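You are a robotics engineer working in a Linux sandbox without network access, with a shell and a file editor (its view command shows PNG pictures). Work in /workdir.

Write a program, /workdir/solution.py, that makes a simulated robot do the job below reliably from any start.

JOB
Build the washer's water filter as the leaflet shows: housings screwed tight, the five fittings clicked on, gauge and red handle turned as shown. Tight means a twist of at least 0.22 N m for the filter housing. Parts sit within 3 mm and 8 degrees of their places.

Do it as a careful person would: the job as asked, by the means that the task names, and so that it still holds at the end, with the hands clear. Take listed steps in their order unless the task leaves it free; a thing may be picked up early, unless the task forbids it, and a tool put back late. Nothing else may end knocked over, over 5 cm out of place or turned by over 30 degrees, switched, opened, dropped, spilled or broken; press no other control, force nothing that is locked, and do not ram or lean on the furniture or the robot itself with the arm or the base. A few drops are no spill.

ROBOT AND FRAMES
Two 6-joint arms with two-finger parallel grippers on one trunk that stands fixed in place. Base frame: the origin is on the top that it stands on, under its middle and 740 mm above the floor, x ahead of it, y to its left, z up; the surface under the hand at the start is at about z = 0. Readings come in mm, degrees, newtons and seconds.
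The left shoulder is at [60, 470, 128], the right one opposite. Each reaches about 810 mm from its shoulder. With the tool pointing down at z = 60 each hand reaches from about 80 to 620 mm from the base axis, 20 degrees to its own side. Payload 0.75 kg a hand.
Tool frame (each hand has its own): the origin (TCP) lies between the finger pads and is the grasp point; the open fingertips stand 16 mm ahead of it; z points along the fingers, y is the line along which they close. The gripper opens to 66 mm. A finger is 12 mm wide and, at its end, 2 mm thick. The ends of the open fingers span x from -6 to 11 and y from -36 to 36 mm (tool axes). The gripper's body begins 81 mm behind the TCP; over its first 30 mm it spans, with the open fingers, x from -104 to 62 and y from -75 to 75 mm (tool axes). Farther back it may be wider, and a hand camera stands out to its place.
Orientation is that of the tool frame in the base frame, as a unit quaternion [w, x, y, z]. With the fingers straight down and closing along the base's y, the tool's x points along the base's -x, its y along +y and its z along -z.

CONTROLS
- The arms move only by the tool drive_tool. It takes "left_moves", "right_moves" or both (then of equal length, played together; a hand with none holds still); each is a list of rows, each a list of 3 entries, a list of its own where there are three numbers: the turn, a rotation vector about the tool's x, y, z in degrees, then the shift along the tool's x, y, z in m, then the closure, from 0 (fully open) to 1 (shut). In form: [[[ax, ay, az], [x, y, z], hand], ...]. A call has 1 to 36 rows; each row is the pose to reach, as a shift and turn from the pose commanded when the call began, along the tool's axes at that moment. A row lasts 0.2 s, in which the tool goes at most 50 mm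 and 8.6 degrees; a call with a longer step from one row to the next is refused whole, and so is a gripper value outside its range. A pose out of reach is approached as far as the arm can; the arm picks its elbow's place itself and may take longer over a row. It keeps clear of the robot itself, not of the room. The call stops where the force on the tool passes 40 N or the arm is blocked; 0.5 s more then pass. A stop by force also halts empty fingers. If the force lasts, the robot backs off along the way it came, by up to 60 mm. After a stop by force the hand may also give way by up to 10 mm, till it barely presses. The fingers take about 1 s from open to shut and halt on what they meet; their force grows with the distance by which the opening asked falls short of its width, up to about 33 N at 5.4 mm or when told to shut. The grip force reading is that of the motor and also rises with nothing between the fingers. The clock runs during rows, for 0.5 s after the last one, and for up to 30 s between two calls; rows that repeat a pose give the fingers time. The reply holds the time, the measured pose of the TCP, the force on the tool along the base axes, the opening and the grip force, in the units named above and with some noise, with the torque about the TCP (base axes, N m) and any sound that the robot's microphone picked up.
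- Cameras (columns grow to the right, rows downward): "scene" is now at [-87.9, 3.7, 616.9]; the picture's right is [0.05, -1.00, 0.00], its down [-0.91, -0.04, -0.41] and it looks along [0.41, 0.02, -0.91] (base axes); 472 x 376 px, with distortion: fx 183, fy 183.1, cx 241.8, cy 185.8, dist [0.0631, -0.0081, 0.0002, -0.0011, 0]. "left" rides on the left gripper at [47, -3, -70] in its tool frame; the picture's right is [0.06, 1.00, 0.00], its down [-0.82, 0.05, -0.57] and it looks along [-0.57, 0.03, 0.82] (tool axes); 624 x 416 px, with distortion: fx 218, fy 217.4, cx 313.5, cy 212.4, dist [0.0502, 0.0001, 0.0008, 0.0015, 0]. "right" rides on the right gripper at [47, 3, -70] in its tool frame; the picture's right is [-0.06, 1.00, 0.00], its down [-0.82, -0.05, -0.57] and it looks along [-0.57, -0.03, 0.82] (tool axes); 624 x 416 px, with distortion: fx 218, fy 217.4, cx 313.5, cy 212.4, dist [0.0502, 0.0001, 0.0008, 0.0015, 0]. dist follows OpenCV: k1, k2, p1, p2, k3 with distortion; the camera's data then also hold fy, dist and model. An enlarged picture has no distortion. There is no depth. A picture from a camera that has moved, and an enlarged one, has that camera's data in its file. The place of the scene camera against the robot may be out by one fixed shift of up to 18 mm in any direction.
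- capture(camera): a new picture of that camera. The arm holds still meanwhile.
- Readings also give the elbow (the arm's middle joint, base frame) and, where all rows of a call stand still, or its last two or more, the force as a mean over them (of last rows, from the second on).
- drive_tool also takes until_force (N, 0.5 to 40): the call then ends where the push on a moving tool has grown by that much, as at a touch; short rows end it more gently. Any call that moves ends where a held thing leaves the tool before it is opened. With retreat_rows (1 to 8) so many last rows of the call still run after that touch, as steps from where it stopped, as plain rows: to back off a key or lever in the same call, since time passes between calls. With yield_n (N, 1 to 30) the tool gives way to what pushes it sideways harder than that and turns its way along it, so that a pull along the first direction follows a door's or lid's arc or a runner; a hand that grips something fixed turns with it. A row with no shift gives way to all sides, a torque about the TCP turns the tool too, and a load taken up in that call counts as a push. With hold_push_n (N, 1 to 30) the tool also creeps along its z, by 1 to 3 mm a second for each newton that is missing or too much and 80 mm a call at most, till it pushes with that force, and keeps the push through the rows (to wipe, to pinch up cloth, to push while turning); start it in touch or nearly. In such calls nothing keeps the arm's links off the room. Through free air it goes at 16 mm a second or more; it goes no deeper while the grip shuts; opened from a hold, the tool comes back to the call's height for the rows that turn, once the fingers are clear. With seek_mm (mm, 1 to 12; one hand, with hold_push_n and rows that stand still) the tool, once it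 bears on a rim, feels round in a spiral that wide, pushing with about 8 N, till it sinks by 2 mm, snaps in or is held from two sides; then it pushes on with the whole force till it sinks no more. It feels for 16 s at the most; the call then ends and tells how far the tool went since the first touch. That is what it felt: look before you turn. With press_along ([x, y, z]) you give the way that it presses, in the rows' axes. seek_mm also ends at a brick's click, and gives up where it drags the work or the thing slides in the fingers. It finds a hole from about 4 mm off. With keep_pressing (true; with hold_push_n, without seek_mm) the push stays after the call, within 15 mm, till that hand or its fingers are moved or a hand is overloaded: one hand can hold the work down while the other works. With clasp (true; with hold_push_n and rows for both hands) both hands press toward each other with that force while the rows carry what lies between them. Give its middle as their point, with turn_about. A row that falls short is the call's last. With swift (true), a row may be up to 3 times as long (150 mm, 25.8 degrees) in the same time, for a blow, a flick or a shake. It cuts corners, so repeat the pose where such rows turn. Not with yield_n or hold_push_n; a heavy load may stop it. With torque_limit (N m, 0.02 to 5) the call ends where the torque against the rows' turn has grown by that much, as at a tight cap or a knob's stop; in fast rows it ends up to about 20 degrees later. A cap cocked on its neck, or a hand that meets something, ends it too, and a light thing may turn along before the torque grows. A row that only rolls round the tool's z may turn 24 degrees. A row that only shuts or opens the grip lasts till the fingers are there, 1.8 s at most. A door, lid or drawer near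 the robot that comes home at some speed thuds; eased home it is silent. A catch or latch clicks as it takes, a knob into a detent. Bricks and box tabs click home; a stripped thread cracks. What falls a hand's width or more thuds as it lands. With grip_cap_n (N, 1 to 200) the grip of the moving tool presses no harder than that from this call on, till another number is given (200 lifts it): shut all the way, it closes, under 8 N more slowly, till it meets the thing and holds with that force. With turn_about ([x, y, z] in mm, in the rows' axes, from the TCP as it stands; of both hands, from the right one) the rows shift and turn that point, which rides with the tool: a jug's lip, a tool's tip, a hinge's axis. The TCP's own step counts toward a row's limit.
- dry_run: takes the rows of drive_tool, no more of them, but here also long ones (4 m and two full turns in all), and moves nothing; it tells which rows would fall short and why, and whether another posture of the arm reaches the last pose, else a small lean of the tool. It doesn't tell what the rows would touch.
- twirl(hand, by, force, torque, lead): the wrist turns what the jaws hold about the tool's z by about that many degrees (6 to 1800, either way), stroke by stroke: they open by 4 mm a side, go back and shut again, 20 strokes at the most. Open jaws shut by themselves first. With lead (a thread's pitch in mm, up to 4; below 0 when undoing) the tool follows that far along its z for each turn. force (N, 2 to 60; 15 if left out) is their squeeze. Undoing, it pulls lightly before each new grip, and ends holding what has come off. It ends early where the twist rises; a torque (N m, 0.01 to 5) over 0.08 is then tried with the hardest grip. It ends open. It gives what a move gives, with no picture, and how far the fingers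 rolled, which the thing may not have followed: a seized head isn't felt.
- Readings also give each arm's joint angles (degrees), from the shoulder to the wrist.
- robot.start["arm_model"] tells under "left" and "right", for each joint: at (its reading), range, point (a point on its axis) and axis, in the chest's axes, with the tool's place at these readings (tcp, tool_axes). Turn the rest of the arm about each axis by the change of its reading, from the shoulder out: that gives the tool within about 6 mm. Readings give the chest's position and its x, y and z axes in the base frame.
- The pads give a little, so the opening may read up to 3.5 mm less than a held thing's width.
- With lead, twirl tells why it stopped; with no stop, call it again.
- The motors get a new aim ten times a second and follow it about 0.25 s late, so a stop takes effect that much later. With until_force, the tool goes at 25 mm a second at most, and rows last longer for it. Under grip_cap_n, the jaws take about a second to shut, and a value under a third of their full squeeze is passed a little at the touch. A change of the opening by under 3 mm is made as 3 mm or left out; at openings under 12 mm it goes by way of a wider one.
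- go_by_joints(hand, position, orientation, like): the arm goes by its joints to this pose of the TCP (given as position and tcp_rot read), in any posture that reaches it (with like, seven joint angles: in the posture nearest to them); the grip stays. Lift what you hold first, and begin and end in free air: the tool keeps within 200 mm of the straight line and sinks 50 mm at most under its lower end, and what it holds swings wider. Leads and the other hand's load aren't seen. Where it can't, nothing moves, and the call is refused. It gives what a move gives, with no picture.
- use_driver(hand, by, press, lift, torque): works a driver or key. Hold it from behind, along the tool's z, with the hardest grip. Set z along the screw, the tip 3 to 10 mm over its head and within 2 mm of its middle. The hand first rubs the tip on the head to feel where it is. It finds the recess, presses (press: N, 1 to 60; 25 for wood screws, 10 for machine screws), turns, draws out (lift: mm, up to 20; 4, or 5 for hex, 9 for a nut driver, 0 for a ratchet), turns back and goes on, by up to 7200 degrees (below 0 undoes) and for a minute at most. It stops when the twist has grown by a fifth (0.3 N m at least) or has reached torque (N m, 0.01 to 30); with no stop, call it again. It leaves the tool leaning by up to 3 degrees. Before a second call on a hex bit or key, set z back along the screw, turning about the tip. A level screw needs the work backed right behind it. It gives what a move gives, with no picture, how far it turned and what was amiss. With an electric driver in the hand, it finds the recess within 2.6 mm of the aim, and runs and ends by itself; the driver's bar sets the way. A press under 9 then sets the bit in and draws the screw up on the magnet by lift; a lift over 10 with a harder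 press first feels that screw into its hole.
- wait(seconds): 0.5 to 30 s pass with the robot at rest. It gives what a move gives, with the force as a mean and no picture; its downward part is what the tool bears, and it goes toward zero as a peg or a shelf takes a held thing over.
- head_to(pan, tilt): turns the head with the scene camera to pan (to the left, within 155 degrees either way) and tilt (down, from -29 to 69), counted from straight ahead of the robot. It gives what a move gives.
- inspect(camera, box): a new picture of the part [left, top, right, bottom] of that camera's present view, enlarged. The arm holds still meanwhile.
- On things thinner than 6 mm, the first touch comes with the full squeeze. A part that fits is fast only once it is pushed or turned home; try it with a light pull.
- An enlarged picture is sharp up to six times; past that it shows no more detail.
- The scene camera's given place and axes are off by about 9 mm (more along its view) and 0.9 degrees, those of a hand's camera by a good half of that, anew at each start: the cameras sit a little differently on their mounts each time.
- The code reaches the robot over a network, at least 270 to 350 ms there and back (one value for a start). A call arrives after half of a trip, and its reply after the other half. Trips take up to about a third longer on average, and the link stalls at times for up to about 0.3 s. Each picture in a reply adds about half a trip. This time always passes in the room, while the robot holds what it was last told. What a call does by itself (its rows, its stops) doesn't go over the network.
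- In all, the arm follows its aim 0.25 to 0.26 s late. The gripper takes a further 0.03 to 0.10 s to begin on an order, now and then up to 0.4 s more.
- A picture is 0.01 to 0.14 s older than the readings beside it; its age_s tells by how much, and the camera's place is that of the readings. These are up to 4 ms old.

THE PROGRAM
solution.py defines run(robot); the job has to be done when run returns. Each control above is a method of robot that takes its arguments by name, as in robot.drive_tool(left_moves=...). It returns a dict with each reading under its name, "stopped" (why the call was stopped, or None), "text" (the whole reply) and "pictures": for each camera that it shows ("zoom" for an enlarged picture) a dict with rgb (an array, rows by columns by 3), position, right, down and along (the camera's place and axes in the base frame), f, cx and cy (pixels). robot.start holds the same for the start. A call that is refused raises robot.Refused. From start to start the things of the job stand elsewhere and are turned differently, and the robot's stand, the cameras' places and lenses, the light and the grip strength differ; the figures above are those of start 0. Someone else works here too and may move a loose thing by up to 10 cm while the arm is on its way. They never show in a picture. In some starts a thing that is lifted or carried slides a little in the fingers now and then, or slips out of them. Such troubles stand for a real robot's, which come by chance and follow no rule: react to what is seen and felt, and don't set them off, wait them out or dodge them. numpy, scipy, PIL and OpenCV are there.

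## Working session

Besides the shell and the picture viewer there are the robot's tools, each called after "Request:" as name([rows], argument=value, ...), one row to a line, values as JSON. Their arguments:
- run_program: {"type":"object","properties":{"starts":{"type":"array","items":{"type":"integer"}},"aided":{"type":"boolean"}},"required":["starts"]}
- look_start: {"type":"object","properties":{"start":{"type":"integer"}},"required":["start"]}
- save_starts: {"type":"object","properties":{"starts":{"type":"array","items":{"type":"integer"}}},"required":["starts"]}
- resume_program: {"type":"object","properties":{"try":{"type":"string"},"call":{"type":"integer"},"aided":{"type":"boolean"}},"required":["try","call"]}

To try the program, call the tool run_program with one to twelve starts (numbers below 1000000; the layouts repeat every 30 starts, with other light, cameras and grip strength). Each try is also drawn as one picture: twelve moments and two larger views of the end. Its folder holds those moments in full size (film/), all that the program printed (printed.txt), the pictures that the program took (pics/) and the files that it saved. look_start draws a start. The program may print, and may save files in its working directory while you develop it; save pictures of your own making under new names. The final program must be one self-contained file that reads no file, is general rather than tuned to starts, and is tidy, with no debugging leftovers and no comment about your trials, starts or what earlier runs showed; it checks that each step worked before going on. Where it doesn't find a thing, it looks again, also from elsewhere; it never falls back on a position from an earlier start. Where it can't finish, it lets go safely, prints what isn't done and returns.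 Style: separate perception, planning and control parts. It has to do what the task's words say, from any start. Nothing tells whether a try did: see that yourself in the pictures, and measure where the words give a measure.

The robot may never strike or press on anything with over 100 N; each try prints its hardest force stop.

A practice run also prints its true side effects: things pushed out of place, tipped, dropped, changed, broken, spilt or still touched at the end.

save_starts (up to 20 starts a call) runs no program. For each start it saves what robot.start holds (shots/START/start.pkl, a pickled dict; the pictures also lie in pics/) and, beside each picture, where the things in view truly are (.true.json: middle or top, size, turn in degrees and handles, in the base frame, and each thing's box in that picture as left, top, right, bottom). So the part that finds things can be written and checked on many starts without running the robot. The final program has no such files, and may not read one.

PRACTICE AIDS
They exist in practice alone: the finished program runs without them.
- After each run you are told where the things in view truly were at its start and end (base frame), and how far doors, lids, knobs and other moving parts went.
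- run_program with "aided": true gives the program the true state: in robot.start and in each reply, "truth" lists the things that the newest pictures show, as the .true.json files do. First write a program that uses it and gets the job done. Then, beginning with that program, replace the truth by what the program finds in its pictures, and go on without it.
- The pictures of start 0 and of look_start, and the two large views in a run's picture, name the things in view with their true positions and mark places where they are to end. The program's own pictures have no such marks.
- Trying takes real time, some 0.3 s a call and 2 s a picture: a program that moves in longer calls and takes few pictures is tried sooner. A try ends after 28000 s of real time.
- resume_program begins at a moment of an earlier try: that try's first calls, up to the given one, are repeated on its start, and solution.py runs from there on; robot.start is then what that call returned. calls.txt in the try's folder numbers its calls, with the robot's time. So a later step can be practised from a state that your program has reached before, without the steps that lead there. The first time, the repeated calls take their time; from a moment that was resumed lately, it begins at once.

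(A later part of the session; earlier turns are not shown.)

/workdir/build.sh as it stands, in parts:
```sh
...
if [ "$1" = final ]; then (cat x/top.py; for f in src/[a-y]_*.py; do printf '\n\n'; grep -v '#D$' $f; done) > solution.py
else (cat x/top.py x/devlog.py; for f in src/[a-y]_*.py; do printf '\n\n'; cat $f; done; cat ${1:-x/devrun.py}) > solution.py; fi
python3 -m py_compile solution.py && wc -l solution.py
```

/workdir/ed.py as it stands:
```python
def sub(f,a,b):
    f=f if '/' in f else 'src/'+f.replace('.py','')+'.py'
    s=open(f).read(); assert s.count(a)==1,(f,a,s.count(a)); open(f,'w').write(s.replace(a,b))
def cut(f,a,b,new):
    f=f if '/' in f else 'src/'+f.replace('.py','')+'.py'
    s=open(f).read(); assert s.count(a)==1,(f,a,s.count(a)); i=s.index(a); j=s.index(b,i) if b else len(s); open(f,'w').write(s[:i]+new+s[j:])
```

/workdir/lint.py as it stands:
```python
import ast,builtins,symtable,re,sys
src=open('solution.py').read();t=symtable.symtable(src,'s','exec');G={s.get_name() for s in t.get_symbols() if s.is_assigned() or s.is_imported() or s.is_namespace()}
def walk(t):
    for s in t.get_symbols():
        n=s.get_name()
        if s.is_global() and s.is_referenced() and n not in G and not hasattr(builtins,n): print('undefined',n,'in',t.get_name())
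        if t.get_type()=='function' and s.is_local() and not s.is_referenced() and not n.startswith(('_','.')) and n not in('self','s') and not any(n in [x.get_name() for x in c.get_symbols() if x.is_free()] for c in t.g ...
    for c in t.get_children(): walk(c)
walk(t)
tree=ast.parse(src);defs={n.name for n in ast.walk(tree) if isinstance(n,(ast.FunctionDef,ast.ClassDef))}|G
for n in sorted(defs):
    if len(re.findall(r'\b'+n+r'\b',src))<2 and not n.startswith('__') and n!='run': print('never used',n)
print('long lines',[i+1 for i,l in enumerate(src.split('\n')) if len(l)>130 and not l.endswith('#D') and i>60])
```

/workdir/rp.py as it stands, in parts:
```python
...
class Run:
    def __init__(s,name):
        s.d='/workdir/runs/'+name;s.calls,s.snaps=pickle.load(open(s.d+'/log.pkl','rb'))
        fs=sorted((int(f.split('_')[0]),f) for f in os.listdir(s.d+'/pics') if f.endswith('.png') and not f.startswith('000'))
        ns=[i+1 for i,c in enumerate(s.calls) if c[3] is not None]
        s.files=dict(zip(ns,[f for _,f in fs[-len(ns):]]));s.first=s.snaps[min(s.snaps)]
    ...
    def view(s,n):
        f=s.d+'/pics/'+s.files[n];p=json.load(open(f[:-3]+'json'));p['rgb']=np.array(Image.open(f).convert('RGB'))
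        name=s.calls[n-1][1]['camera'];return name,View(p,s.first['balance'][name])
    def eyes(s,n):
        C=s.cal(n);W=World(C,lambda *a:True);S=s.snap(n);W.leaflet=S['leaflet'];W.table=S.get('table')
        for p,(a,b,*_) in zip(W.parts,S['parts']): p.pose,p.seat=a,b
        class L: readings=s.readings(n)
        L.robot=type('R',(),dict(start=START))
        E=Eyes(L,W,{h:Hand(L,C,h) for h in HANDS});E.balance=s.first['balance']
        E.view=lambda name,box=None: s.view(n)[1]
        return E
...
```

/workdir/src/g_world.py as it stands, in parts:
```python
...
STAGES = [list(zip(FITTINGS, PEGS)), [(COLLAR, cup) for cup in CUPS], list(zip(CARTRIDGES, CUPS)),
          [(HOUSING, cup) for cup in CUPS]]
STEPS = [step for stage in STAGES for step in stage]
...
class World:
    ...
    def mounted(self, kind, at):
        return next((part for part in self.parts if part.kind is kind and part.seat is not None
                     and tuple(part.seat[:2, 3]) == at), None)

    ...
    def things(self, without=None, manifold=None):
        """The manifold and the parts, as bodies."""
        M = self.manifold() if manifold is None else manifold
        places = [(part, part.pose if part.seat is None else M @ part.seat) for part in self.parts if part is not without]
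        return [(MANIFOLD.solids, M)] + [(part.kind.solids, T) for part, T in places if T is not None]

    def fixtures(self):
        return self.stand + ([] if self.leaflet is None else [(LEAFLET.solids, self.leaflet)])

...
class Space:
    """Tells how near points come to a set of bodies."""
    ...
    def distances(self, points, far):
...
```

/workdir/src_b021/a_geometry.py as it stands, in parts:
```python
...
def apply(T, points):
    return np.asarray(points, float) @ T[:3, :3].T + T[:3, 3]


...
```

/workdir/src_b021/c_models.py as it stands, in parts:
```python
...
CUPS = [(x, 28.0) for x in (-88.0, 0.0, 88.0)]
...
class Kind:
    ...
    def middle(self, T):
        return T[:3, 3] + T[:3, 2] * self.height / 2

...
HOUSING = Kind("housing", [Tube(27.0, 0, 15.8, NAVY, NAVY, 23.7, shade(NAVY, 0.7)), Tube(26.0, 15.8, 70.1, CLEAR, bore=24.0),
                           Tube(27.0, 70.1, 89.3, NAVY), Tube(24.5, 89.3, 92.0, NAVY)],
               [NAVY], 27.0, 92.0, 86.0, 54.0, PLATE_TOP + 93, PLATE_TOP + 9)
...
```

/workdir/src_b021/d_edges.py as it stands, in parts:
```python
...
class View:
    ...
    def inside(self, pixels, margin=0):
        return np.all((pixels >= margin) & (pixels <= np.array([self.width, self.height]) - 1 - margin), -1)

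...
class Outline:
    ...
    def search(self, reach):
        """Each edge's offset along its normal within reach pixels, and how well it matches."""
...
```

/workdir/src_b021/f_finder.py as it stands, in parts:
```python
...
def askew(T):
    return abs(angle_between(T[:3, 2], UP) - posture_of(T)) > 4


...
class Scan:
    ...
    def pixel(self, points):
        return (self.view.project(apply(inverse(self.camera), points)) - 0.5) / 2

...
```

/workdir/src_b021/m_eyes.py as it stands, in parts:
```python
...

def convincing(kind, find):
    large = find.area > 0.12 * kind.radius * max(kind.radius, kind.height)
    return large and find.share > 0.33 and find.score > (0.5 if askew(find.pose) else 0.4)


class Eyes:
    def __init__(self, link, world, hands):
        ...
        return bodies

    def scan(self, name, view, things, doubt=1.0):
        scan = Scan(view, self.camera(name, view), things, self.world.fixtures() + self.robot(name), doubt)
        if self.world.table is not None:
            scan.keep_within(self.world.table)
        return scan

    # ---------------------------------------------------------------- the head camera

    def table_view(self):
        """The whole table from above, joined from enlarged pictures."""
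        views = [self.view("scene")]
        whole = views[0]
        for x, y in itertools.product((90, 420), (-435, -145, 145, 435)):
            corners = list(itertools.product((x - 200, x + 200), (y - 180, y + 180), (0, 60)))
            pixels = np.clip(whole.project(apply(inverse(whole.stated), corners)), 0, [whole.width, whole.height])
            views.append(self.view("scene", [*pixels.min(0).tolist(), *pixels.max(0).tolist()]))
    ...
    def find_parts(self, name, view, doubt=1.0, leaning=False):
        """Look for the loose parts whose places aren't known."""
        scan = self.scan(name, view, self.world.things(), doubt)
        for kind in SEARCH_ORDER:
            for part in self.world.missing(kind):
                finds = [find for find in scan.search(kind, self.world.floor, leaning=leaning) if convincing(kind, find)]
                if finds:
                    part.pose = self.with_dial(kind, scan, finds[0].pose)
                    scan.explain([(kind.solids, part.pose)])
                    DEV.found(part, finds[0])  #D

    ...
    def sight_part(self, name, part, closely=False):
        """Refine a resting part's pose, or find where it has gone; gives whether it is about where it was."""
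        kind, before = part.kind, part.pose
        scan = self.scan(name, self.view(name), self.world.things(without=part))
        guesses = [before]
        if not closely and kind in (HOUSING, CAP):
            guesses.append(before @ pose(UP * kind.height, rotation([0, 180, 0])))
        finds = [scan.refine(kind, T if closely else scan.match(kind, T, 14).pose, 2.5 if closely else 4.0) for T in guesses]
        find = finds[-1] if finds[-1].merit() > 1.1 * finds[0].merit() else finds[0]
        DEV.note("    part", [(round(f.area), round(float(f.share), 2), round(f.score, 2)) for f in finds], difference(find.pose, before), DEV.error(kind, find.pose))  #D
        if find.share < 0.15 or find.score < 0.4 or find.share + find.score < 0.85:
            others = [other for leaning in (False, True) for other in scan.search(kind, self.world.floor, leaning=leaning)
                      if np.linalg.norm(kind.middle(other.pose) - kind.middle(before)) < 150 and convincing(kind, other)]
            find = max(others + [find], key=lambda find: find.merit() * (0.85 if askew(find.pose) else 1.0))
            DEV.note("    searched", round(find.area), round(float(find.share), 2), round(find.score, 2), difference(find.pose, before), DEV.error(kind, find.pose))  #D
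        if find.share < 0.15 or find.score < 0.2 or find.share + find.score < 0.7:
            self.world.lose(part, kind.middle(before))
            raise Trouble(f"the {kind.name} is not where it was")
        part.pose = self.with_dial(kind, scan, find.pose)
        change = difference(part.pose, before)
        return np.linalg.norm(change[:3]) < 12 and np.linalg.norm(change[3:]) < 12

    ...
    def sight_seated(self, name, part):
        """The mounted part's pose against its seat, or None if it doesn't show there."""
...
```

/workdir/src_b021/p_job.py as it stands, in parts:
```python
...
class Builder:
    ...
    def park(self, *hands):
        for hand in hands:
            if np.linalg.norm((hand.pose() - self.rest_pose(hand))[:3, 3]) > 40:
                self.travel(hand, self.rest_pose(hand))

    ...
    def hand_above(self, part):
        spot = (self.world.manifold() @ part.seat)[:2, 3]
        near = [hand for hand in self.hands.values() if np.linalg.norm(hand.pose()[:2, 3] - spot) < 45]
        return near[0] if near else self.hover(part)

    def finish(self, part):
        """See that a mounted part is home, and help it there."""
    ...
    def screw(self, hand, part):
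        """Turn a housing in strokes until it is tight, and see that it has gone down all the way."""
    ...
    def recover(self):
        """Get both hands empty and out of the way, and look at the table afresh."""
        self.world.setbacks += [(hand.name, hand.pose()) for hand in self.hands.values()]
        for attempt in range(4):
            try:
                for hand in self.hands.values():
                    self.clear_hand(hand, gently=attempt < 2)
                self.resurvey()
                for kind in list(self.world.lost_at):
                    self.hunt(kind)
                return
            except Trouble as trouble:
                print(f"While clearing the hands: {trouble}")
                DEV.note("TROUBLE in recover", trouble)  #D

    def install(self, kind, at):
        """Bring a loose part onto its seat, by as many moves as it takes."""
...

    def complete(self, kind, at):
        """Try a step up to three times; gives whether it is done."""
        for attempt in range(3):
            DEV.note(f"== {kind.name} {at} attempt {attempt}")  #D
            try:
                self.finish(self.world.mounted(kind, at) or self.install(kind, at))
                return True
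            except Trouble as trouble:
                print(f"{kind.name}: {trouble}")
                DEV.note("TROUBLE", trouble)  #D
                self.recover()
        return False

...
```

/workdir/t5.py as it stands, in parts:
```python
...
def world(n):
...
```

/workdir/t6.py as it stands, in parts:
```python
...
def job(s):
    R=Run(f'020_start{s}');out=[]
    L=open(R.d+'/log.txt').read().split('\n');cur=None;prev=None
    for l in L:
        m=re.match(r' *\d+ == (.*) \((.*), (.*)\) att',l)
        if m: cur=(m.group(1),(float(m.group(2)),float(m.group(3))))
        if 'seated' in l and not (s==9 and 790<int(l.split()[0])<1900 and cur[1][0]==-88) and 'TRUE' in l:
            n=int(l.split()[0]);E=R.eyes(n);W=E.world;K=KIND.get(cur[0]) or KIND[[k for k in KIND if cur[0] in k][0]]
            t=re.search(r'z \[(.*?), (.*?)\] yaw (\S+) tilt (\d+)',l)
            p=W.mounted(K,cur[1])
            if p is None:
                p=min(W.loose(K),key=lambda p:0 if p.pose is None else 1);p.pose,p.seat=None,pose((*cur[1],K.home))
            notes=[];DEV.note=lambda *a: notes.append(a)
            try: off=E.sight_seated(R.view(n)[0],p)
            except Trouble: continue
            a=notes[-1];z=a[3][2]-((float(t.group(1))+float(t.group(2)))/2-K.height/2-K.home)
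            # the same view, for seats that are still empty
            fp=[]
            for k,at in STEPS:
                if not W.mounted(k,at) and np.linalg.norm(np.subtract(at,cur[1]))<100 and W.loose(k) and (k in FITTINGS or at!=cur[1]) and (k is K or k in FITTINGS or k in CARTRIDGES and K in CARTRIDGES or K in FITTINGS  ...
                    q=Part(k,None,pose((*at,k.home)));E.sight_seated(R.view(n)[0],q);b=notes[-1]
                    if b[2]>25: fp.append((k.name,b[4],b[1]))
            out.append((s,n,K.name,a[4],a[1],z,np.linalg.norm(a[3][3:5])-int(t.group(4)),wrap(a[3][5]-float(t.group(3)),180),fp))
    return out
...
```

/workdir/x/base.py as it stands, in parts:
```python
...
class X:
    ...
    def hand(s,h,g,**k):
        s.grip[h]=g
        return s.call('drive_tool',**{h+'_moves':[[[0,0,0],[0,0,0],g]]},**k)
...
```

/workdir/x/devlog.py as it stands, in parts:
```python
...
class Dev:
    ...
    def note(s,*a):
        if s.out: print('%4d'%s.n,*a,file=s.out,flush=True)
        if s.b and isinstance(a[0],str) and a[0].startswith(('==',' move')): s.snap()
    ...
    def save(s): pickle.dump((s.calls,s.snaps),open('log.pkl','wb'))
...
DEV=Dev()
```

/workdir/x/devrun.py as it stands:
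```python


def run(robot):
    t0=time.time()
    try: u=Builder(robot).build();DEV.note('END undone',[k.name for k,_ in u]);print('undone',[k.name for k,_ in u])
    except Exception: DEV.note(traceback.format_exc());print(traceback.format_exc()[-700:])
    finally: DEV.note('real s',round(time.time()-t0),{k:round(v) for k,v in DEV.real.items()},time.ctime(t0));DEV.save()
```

```bash
cd /workdir; python3 - <<'E'
from ed import *
sub('m_eyes','''def convincing(kind, find):
    large = find.area > 0.12 * kind.radius * max(kind.radius, kind.height)
    return large and find.share > 0.33 and find.score > (0.5 if askew(find.pose) else 0.4)


''','')
sub('m_eyes','''    # ---------------------------------------------------------------- the head camera
''','''    def candidates(self, scan, part, leaning):
        """Convincing finds of a part, the best first: large, mostly in the picture, and if leaning, beside something."""
        kind, props = part.kind, Space(self.world.things(without=part) + self.world.fixtures())

        def convincing(find):
            points = apply(find.pose, kind.skin)
            return (find.area > 0.12 * kind.radius * max(kind.radius, kind.height) and find.share > 0.33
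                    and find.score > (0.5 if askew(find.pose) else 0.4)
                    and scan.view.inside(2 * scan.pixel(points)).mean() > 0.7
                    and (not leaning or props.distances(points, 10).min() < 6))

        return list(filter(convincing, scan.search(kind, self.world.floor, leaning=leaning)))

    # ---------------------------------------------------------------- the head camera
''')
sub('m_eyes','''                finds = [find for find in scan.search(kind, self.world.floor, leaning=leaning) if convincing(kind, find)]
''','''                finds = self.candidates(scan, part, leaning)
''')
sub('m_eyes','''            others = [other for leaning in (False, True) for other in scan.search(kind, self.world.floor, leaning=leaning)
                      if np.linalg.norm(kind.middle(other.pose) - kind.middle(before)) < 150 and convincing(kind, other)]
''','''            others = [other for leaning in (False, True) for other in self.candidates(scan, part, leaning)
                      if np.linalg.norm(kind.middle(other.pose) - kind.middle(before)) < 150]
''')
E
cat > t1.py <<'E'
from rp import *
# replay the sight_part calls that needed a search
import glob
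DEV.note=lambda *a:None
for d in sorted(glob.glob('runs/02[01]_*')):
    if not os.path.exists(d+'/log.pkl'): continue
    L=open(d+'/log.txt').read().split('\n');cur=None
    for i,l in enumerate(L):
        m=re.search(r' move (.*?) (left|right) ',l)
        if m: cur=m.group(1)
        if ' searched ' in l and ' '.join(l.split()[2:5]).replace(' ',', ')[:8] not in L[i-1]:
            print(d[5:],cur,re.sub(r'\s+',' ',L[i-1])[:50],'|',re.sub(r'\s+',' ',l)[5:])
E
python3 t1.py | cut -c1-220 | head -50
```

```text
020_start1 inlet coupling  251 part [(-300, -0.56, 0.0)] [12.42 11.24 0. 0.  | searched 480 0.54 0.71 [ -33.33 77.04 -1.49 -0.19 -1.32 -150.2 ] err [-4.8 0.2 -1.4] tilt 0/0
020_start10 valve handle  521 part [(577, 0.46, 0.37)] [-1.08 1.2 -0.47 -0. | searched 801 0.64 0.64 [-0.84 0.07 -3.64 1.68 1.54 19.52] err [ 6.9 1.3 -0.5] tilt 90/91
020_start11 valve handle  280 part [(-574, -0.49, 0.0)] [17.54 0.12 -6.23 - | searched 298 0.63 0.74 [61.18 -0.16 -6.34 0.28 -1.44 -6.83] err [-8.3 9.1 -1.2] tilt 92/90
020_start11 valve handle  294 part [(132, 0.12, 0.23)] [14.31 1.91 -4.61 -0 | searched 701 0.68 0.77 [31.01 4.98 -6.78 0.59 5.58 14.98] err [ 1.2 -2.8 0. ] tilt 90/90
020_start9 inlet coupling  75 part [(-419, -0.46, 0.0)] [14.04 0.07 12.22 -0 | earched 541 0.52 0.67 [-14.45 -0.69 120.77 2.98 -97.63 2.87] err [ 2.7 1.3 -1.2] tilt 90/93
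021_start14 valve handle  209 part [(381, 0.34, 0.25)] [-3.41 10.75 -0.34 0 | searched 394 0.37 0.68 [ -3.89 13.62 -0.29 0.02 -0.01 -166.08] err [ 6.1 -0.7 -0.3] tilt 0/0
021_start8 valve handle  251 part [(290, 0.37, 0.42)] [ 0.22 0.37 -0.1 -0. | searched 291 0.37 0.44 [ 0.5 0.42 -0.45 0.11 0.06 0.2 ] err [0.5 0.5 1. ] tilt 0/0
021_start9 pressure gauge  365 part [(202, 0.16, 0.32)] [4.18 0.03 0.22 0.04 | searched 777 0.47 0.51 [ 11.37 5.38 45.65 -84.55 -148.64 24.14] err [ 10. -0.1 -11.5] tilt 180/17
021_start9 pressure gauge  633 part [(496, 0.4, 0.42)] [-0.67 -0.46 1.13 -0. | searched 496 0.39 0.42 [-0.66 -0.46 1.2 -0.17 0.03 0.03] err [-0.8 10.1 -0.2] tilt 180/179
021_start9 pressure gauge  785 part [(1397, 0.82, 0.35)] [-0.99 0.79 3.58 -0 | searched 1376 0.8 0.43 [ -0.39 1.52 4.87 0.13 0.26 104.19] err [0.1 5.8 4.3] tilt 0/0
```

```bash
cd /workdir; python3 - <<'E'
from ed import *
cut('p_job','    def complete(self, kind, at):','', '''    def attempt(self, task, action):
        """Try an action up to four times, clearing up after each failure; gives whether it is done."""
        for _ in range(4):
            try:
                action()
                return True
            except Exception as trouble:
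                print(f"{task}: {trouble}")
                DEV.note("TROUBLE", trouble if isinstance(trouble, Trouble) else traceback.format_exc())  #D
                self.recover()
        return False

    def complete(self, kind, at):
        DEV.note(f"== {kind.name} {at}")  #D
        return self.attempt(kind.name, lambda: self.finish(self.world.mounted(kind, at) or self.install(kind, at)))

    def build(self):
        """Work through the leaflet, leaving open any cup that lacks a part; gives the steps not done."""
        if not self.attempt("looking round", self.prepare):
            return STEPS
        undone = []
        for stage in STAGES:
            blocked = [step for step in stage if any(step[1] == at for _, at in undone)]
            failed = [step for step in stage if step not in blocked and not self.complete(*step)]
            undone += blocked + [step for step in failed if not self.complete(*step)]
        self.attempt("clearing the hands", lambda: self.park(*self.hands.values()))
        return undone


def run(robot):
    undone = Builder(robot).build()
    print("Not done: " + ", ".join(kind.name for kind, _ in undone) if undone else "The water filter is built.")
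''')
sub('p_job','''            except Trouble as trouble:
                print(f"While clearing the hands: {trouble}")
                DEV.note("TROUBLE in recover", trouble)  #D''','''            except Exception as trouble:
                print(f"While clearing the hands: {trouble}")
                DEV.note("TROUBLE in recover", trouble if isinstance(trouble, Trouble) else traceback.format_exc())  #D''')
open('x/devrun.py','w').write('''

def run(robot):
    t0=time.time()
    try:
        b=Builder(robot);u=b.build();DEV.note('END undone',[k.name for k,_ in u]);print('undone',[k.name for k,_ in u])
        if not u and RETEST:
            part=b.world.mounted(HOUSING,CUPS[2]);hand=b.hand_above(part);b.eyes.sight_seated(hand.name,part);DEV.note('RETEST',part.turned);b.screw(hand,part);b.park(hand)
    except Exception: DEV.note(traceback.format_exc());print(traceback.format_exc()[-700:])
    finally: DEV.note('real s',round(time.time()-t0),{k:round(v) for k,v in DEV.real.items()},time.ctime(t0));DEV.save()
RETEST=True
''')
E
./build.sh; python3 lint.py | grep -v unused; sed -n '/^class Calibration/,$p' src/e_kinematics.py
```

```text
2325 solution.py
long lines [356, 932, 1187, 1890, 2204, 2322]
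class Calibration:
    """Joint offsets, gravity flex and camera mounts of both arms, the head camera's error and the manifold's
    place, estimated together from all sightings of the manifold by an iterated Kalman filter."""

    ARM = {"left": slice(0, 18), "right": slice(18, 36)}
    HEAD, PLACE = slice(36, 42), slice(42, 45)
    WOBBLE = spread(0.4, 0.13)

    def __init__(self, start):
        self.arms = {hand: Linkage(start, hand) for hand in HANDS}
        self.nominal = {hand: inverse(tool_reading(start, hand)) @ View(start["pictures"][hand]).stated
                        for hand in HANDS}
        arm = [0.7, 0.7, 0.7, 2.5, 2.0, 3.0] + [0.01, 0.4, 0.6, 0.8, 0.6, 0.01] + [6, 6, 6, 0.5, 0.5, 0.5]
        self.prior = np.diag(np.array(2 * arm + [12, 12, 12, 0.8, 0.8, 0.8] + [300, 300, 90]) ** 2.0)
        self.origin = np.zeros(45)
        self.state, self.covariance, self.sightings = self.origin.copy(), self.prior.copy(), []

    def flex(self, hand, q, state=None):
        """True joint angles less those read."""
        errors = (self.state if state is None else state)[self.ARM[hand]]
        return errors[:6] + errors[6:12] * (gravity_load(q) - [0, 1.1, 1.0, 0, 0, 0])

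    def true_tool(self, hand, reading, state=None):
        q = self.arms[hand].joints(reading)
        return reading if q is None else self.arms[hand].tool(q + self.flex(hand, q, state))

    def read_joints(self, hand, T):
        """The joint readings at which the tool truly has this pose."""
        q = self.arms[hand].joints(T)
        return None if q is None else q - self.flex(hand, q - self.flex(hand, q))

    def mount(self, hand, state=None):
        """The hand camera's pose in the tool's frame."""
        return nudged(self.nominal[hand], (self.state if state is None else state)[self.ARM[hand]][12:])

    def camera(self, name, stated, state=None):
        state = self.state if state is None else state
        if name not in HANDS:
            shift, turn = state[self.HEAD].reshape(2, 3)
            return pose(stated[:3, 3] + shift, rotation(turn) @ stated[:3, :3])
        return self.true_tool(name, stated @ inverse(self.nominal[name]), state) @ self.mount(name, state)

    def manifold(self, state=None):
        x, y, yaw = (self.state if state is None else state)[self.PLACE]
        return pose((x, y, 0), rot_z(yaw))

    def linearise(self, predict, state):
        T = predict(state)
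        return T, np.array([difference(predict(state + 0.01 * e), T) for e in np.eye(len(state))]).T / 0.01

    def expect(self, predict):
        """A predicted pose with its covariance."""
        T, J = self.linearise(predict, self.state)
        return T, J @ self.covariance @ J.T

    def manifold_in(self, name, stated):
        return lambda state: inverse(self.camera(name, stated, state)) @ self.manifold(state)

    def tool_in(self, hand):
        return lambda state: inverse(self.mount(hand, state))

    def absorb(self, predict, fit, noise, about):
        """One Kalman step, linearised about the given state."""
        T, J = self.linearise(predict, about)
        noise = noise + np.linalg.inv(fit.information + 1e-6 * np.eye(6))
        surprise = difference(fit.pose, T) - J @ (self.state - about)
        gain = self.covariance @ J.T @ np.linalg.inv(J @ self.covariance @ J.T + noise)
        keep = np.eye(len(about)) - gain @ J
        self.state = self.state + gain @ surprise
        self.covariance = keep @ self.covariance @ keep.T + gain @ noise @ gain.T

    def update(self, predict, fit, noise):
        self.sightings.append((predict, fit, noise))
        self.absorb(predict, fit, noise, self.state)

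    def refit(self):
        """Go through all sightings again, now linearised about the best estimate."""
        about, self.state, self.covariance = self.state, self.origin.copy(), self.prior.copy()
        for sighting in self.sightings:
            self.absorb(*sighting, about)

    def place_manifold(self, T, doubt=(25, 25, 4)):
        """Start the manifold's place afresh."""
        self.state[self.PLACE] = [*T[:2, 3], heading(T[:2, 0])]
        self.covariance[self.PLACE, :] = self.covariance[:, self.PLACE] = 0
        self.loosen(doubt)

    def loosen(self, doubt):
        """Allow that the manifold has moved by about so much in x, y and heading."""
        self.covariance[self.PLACE, self.PLACE] += np.diag(np.square(doubt))
        self.origin, self.prior, self.sightings = self.state.copy(), self.covariance.copy(), []
```

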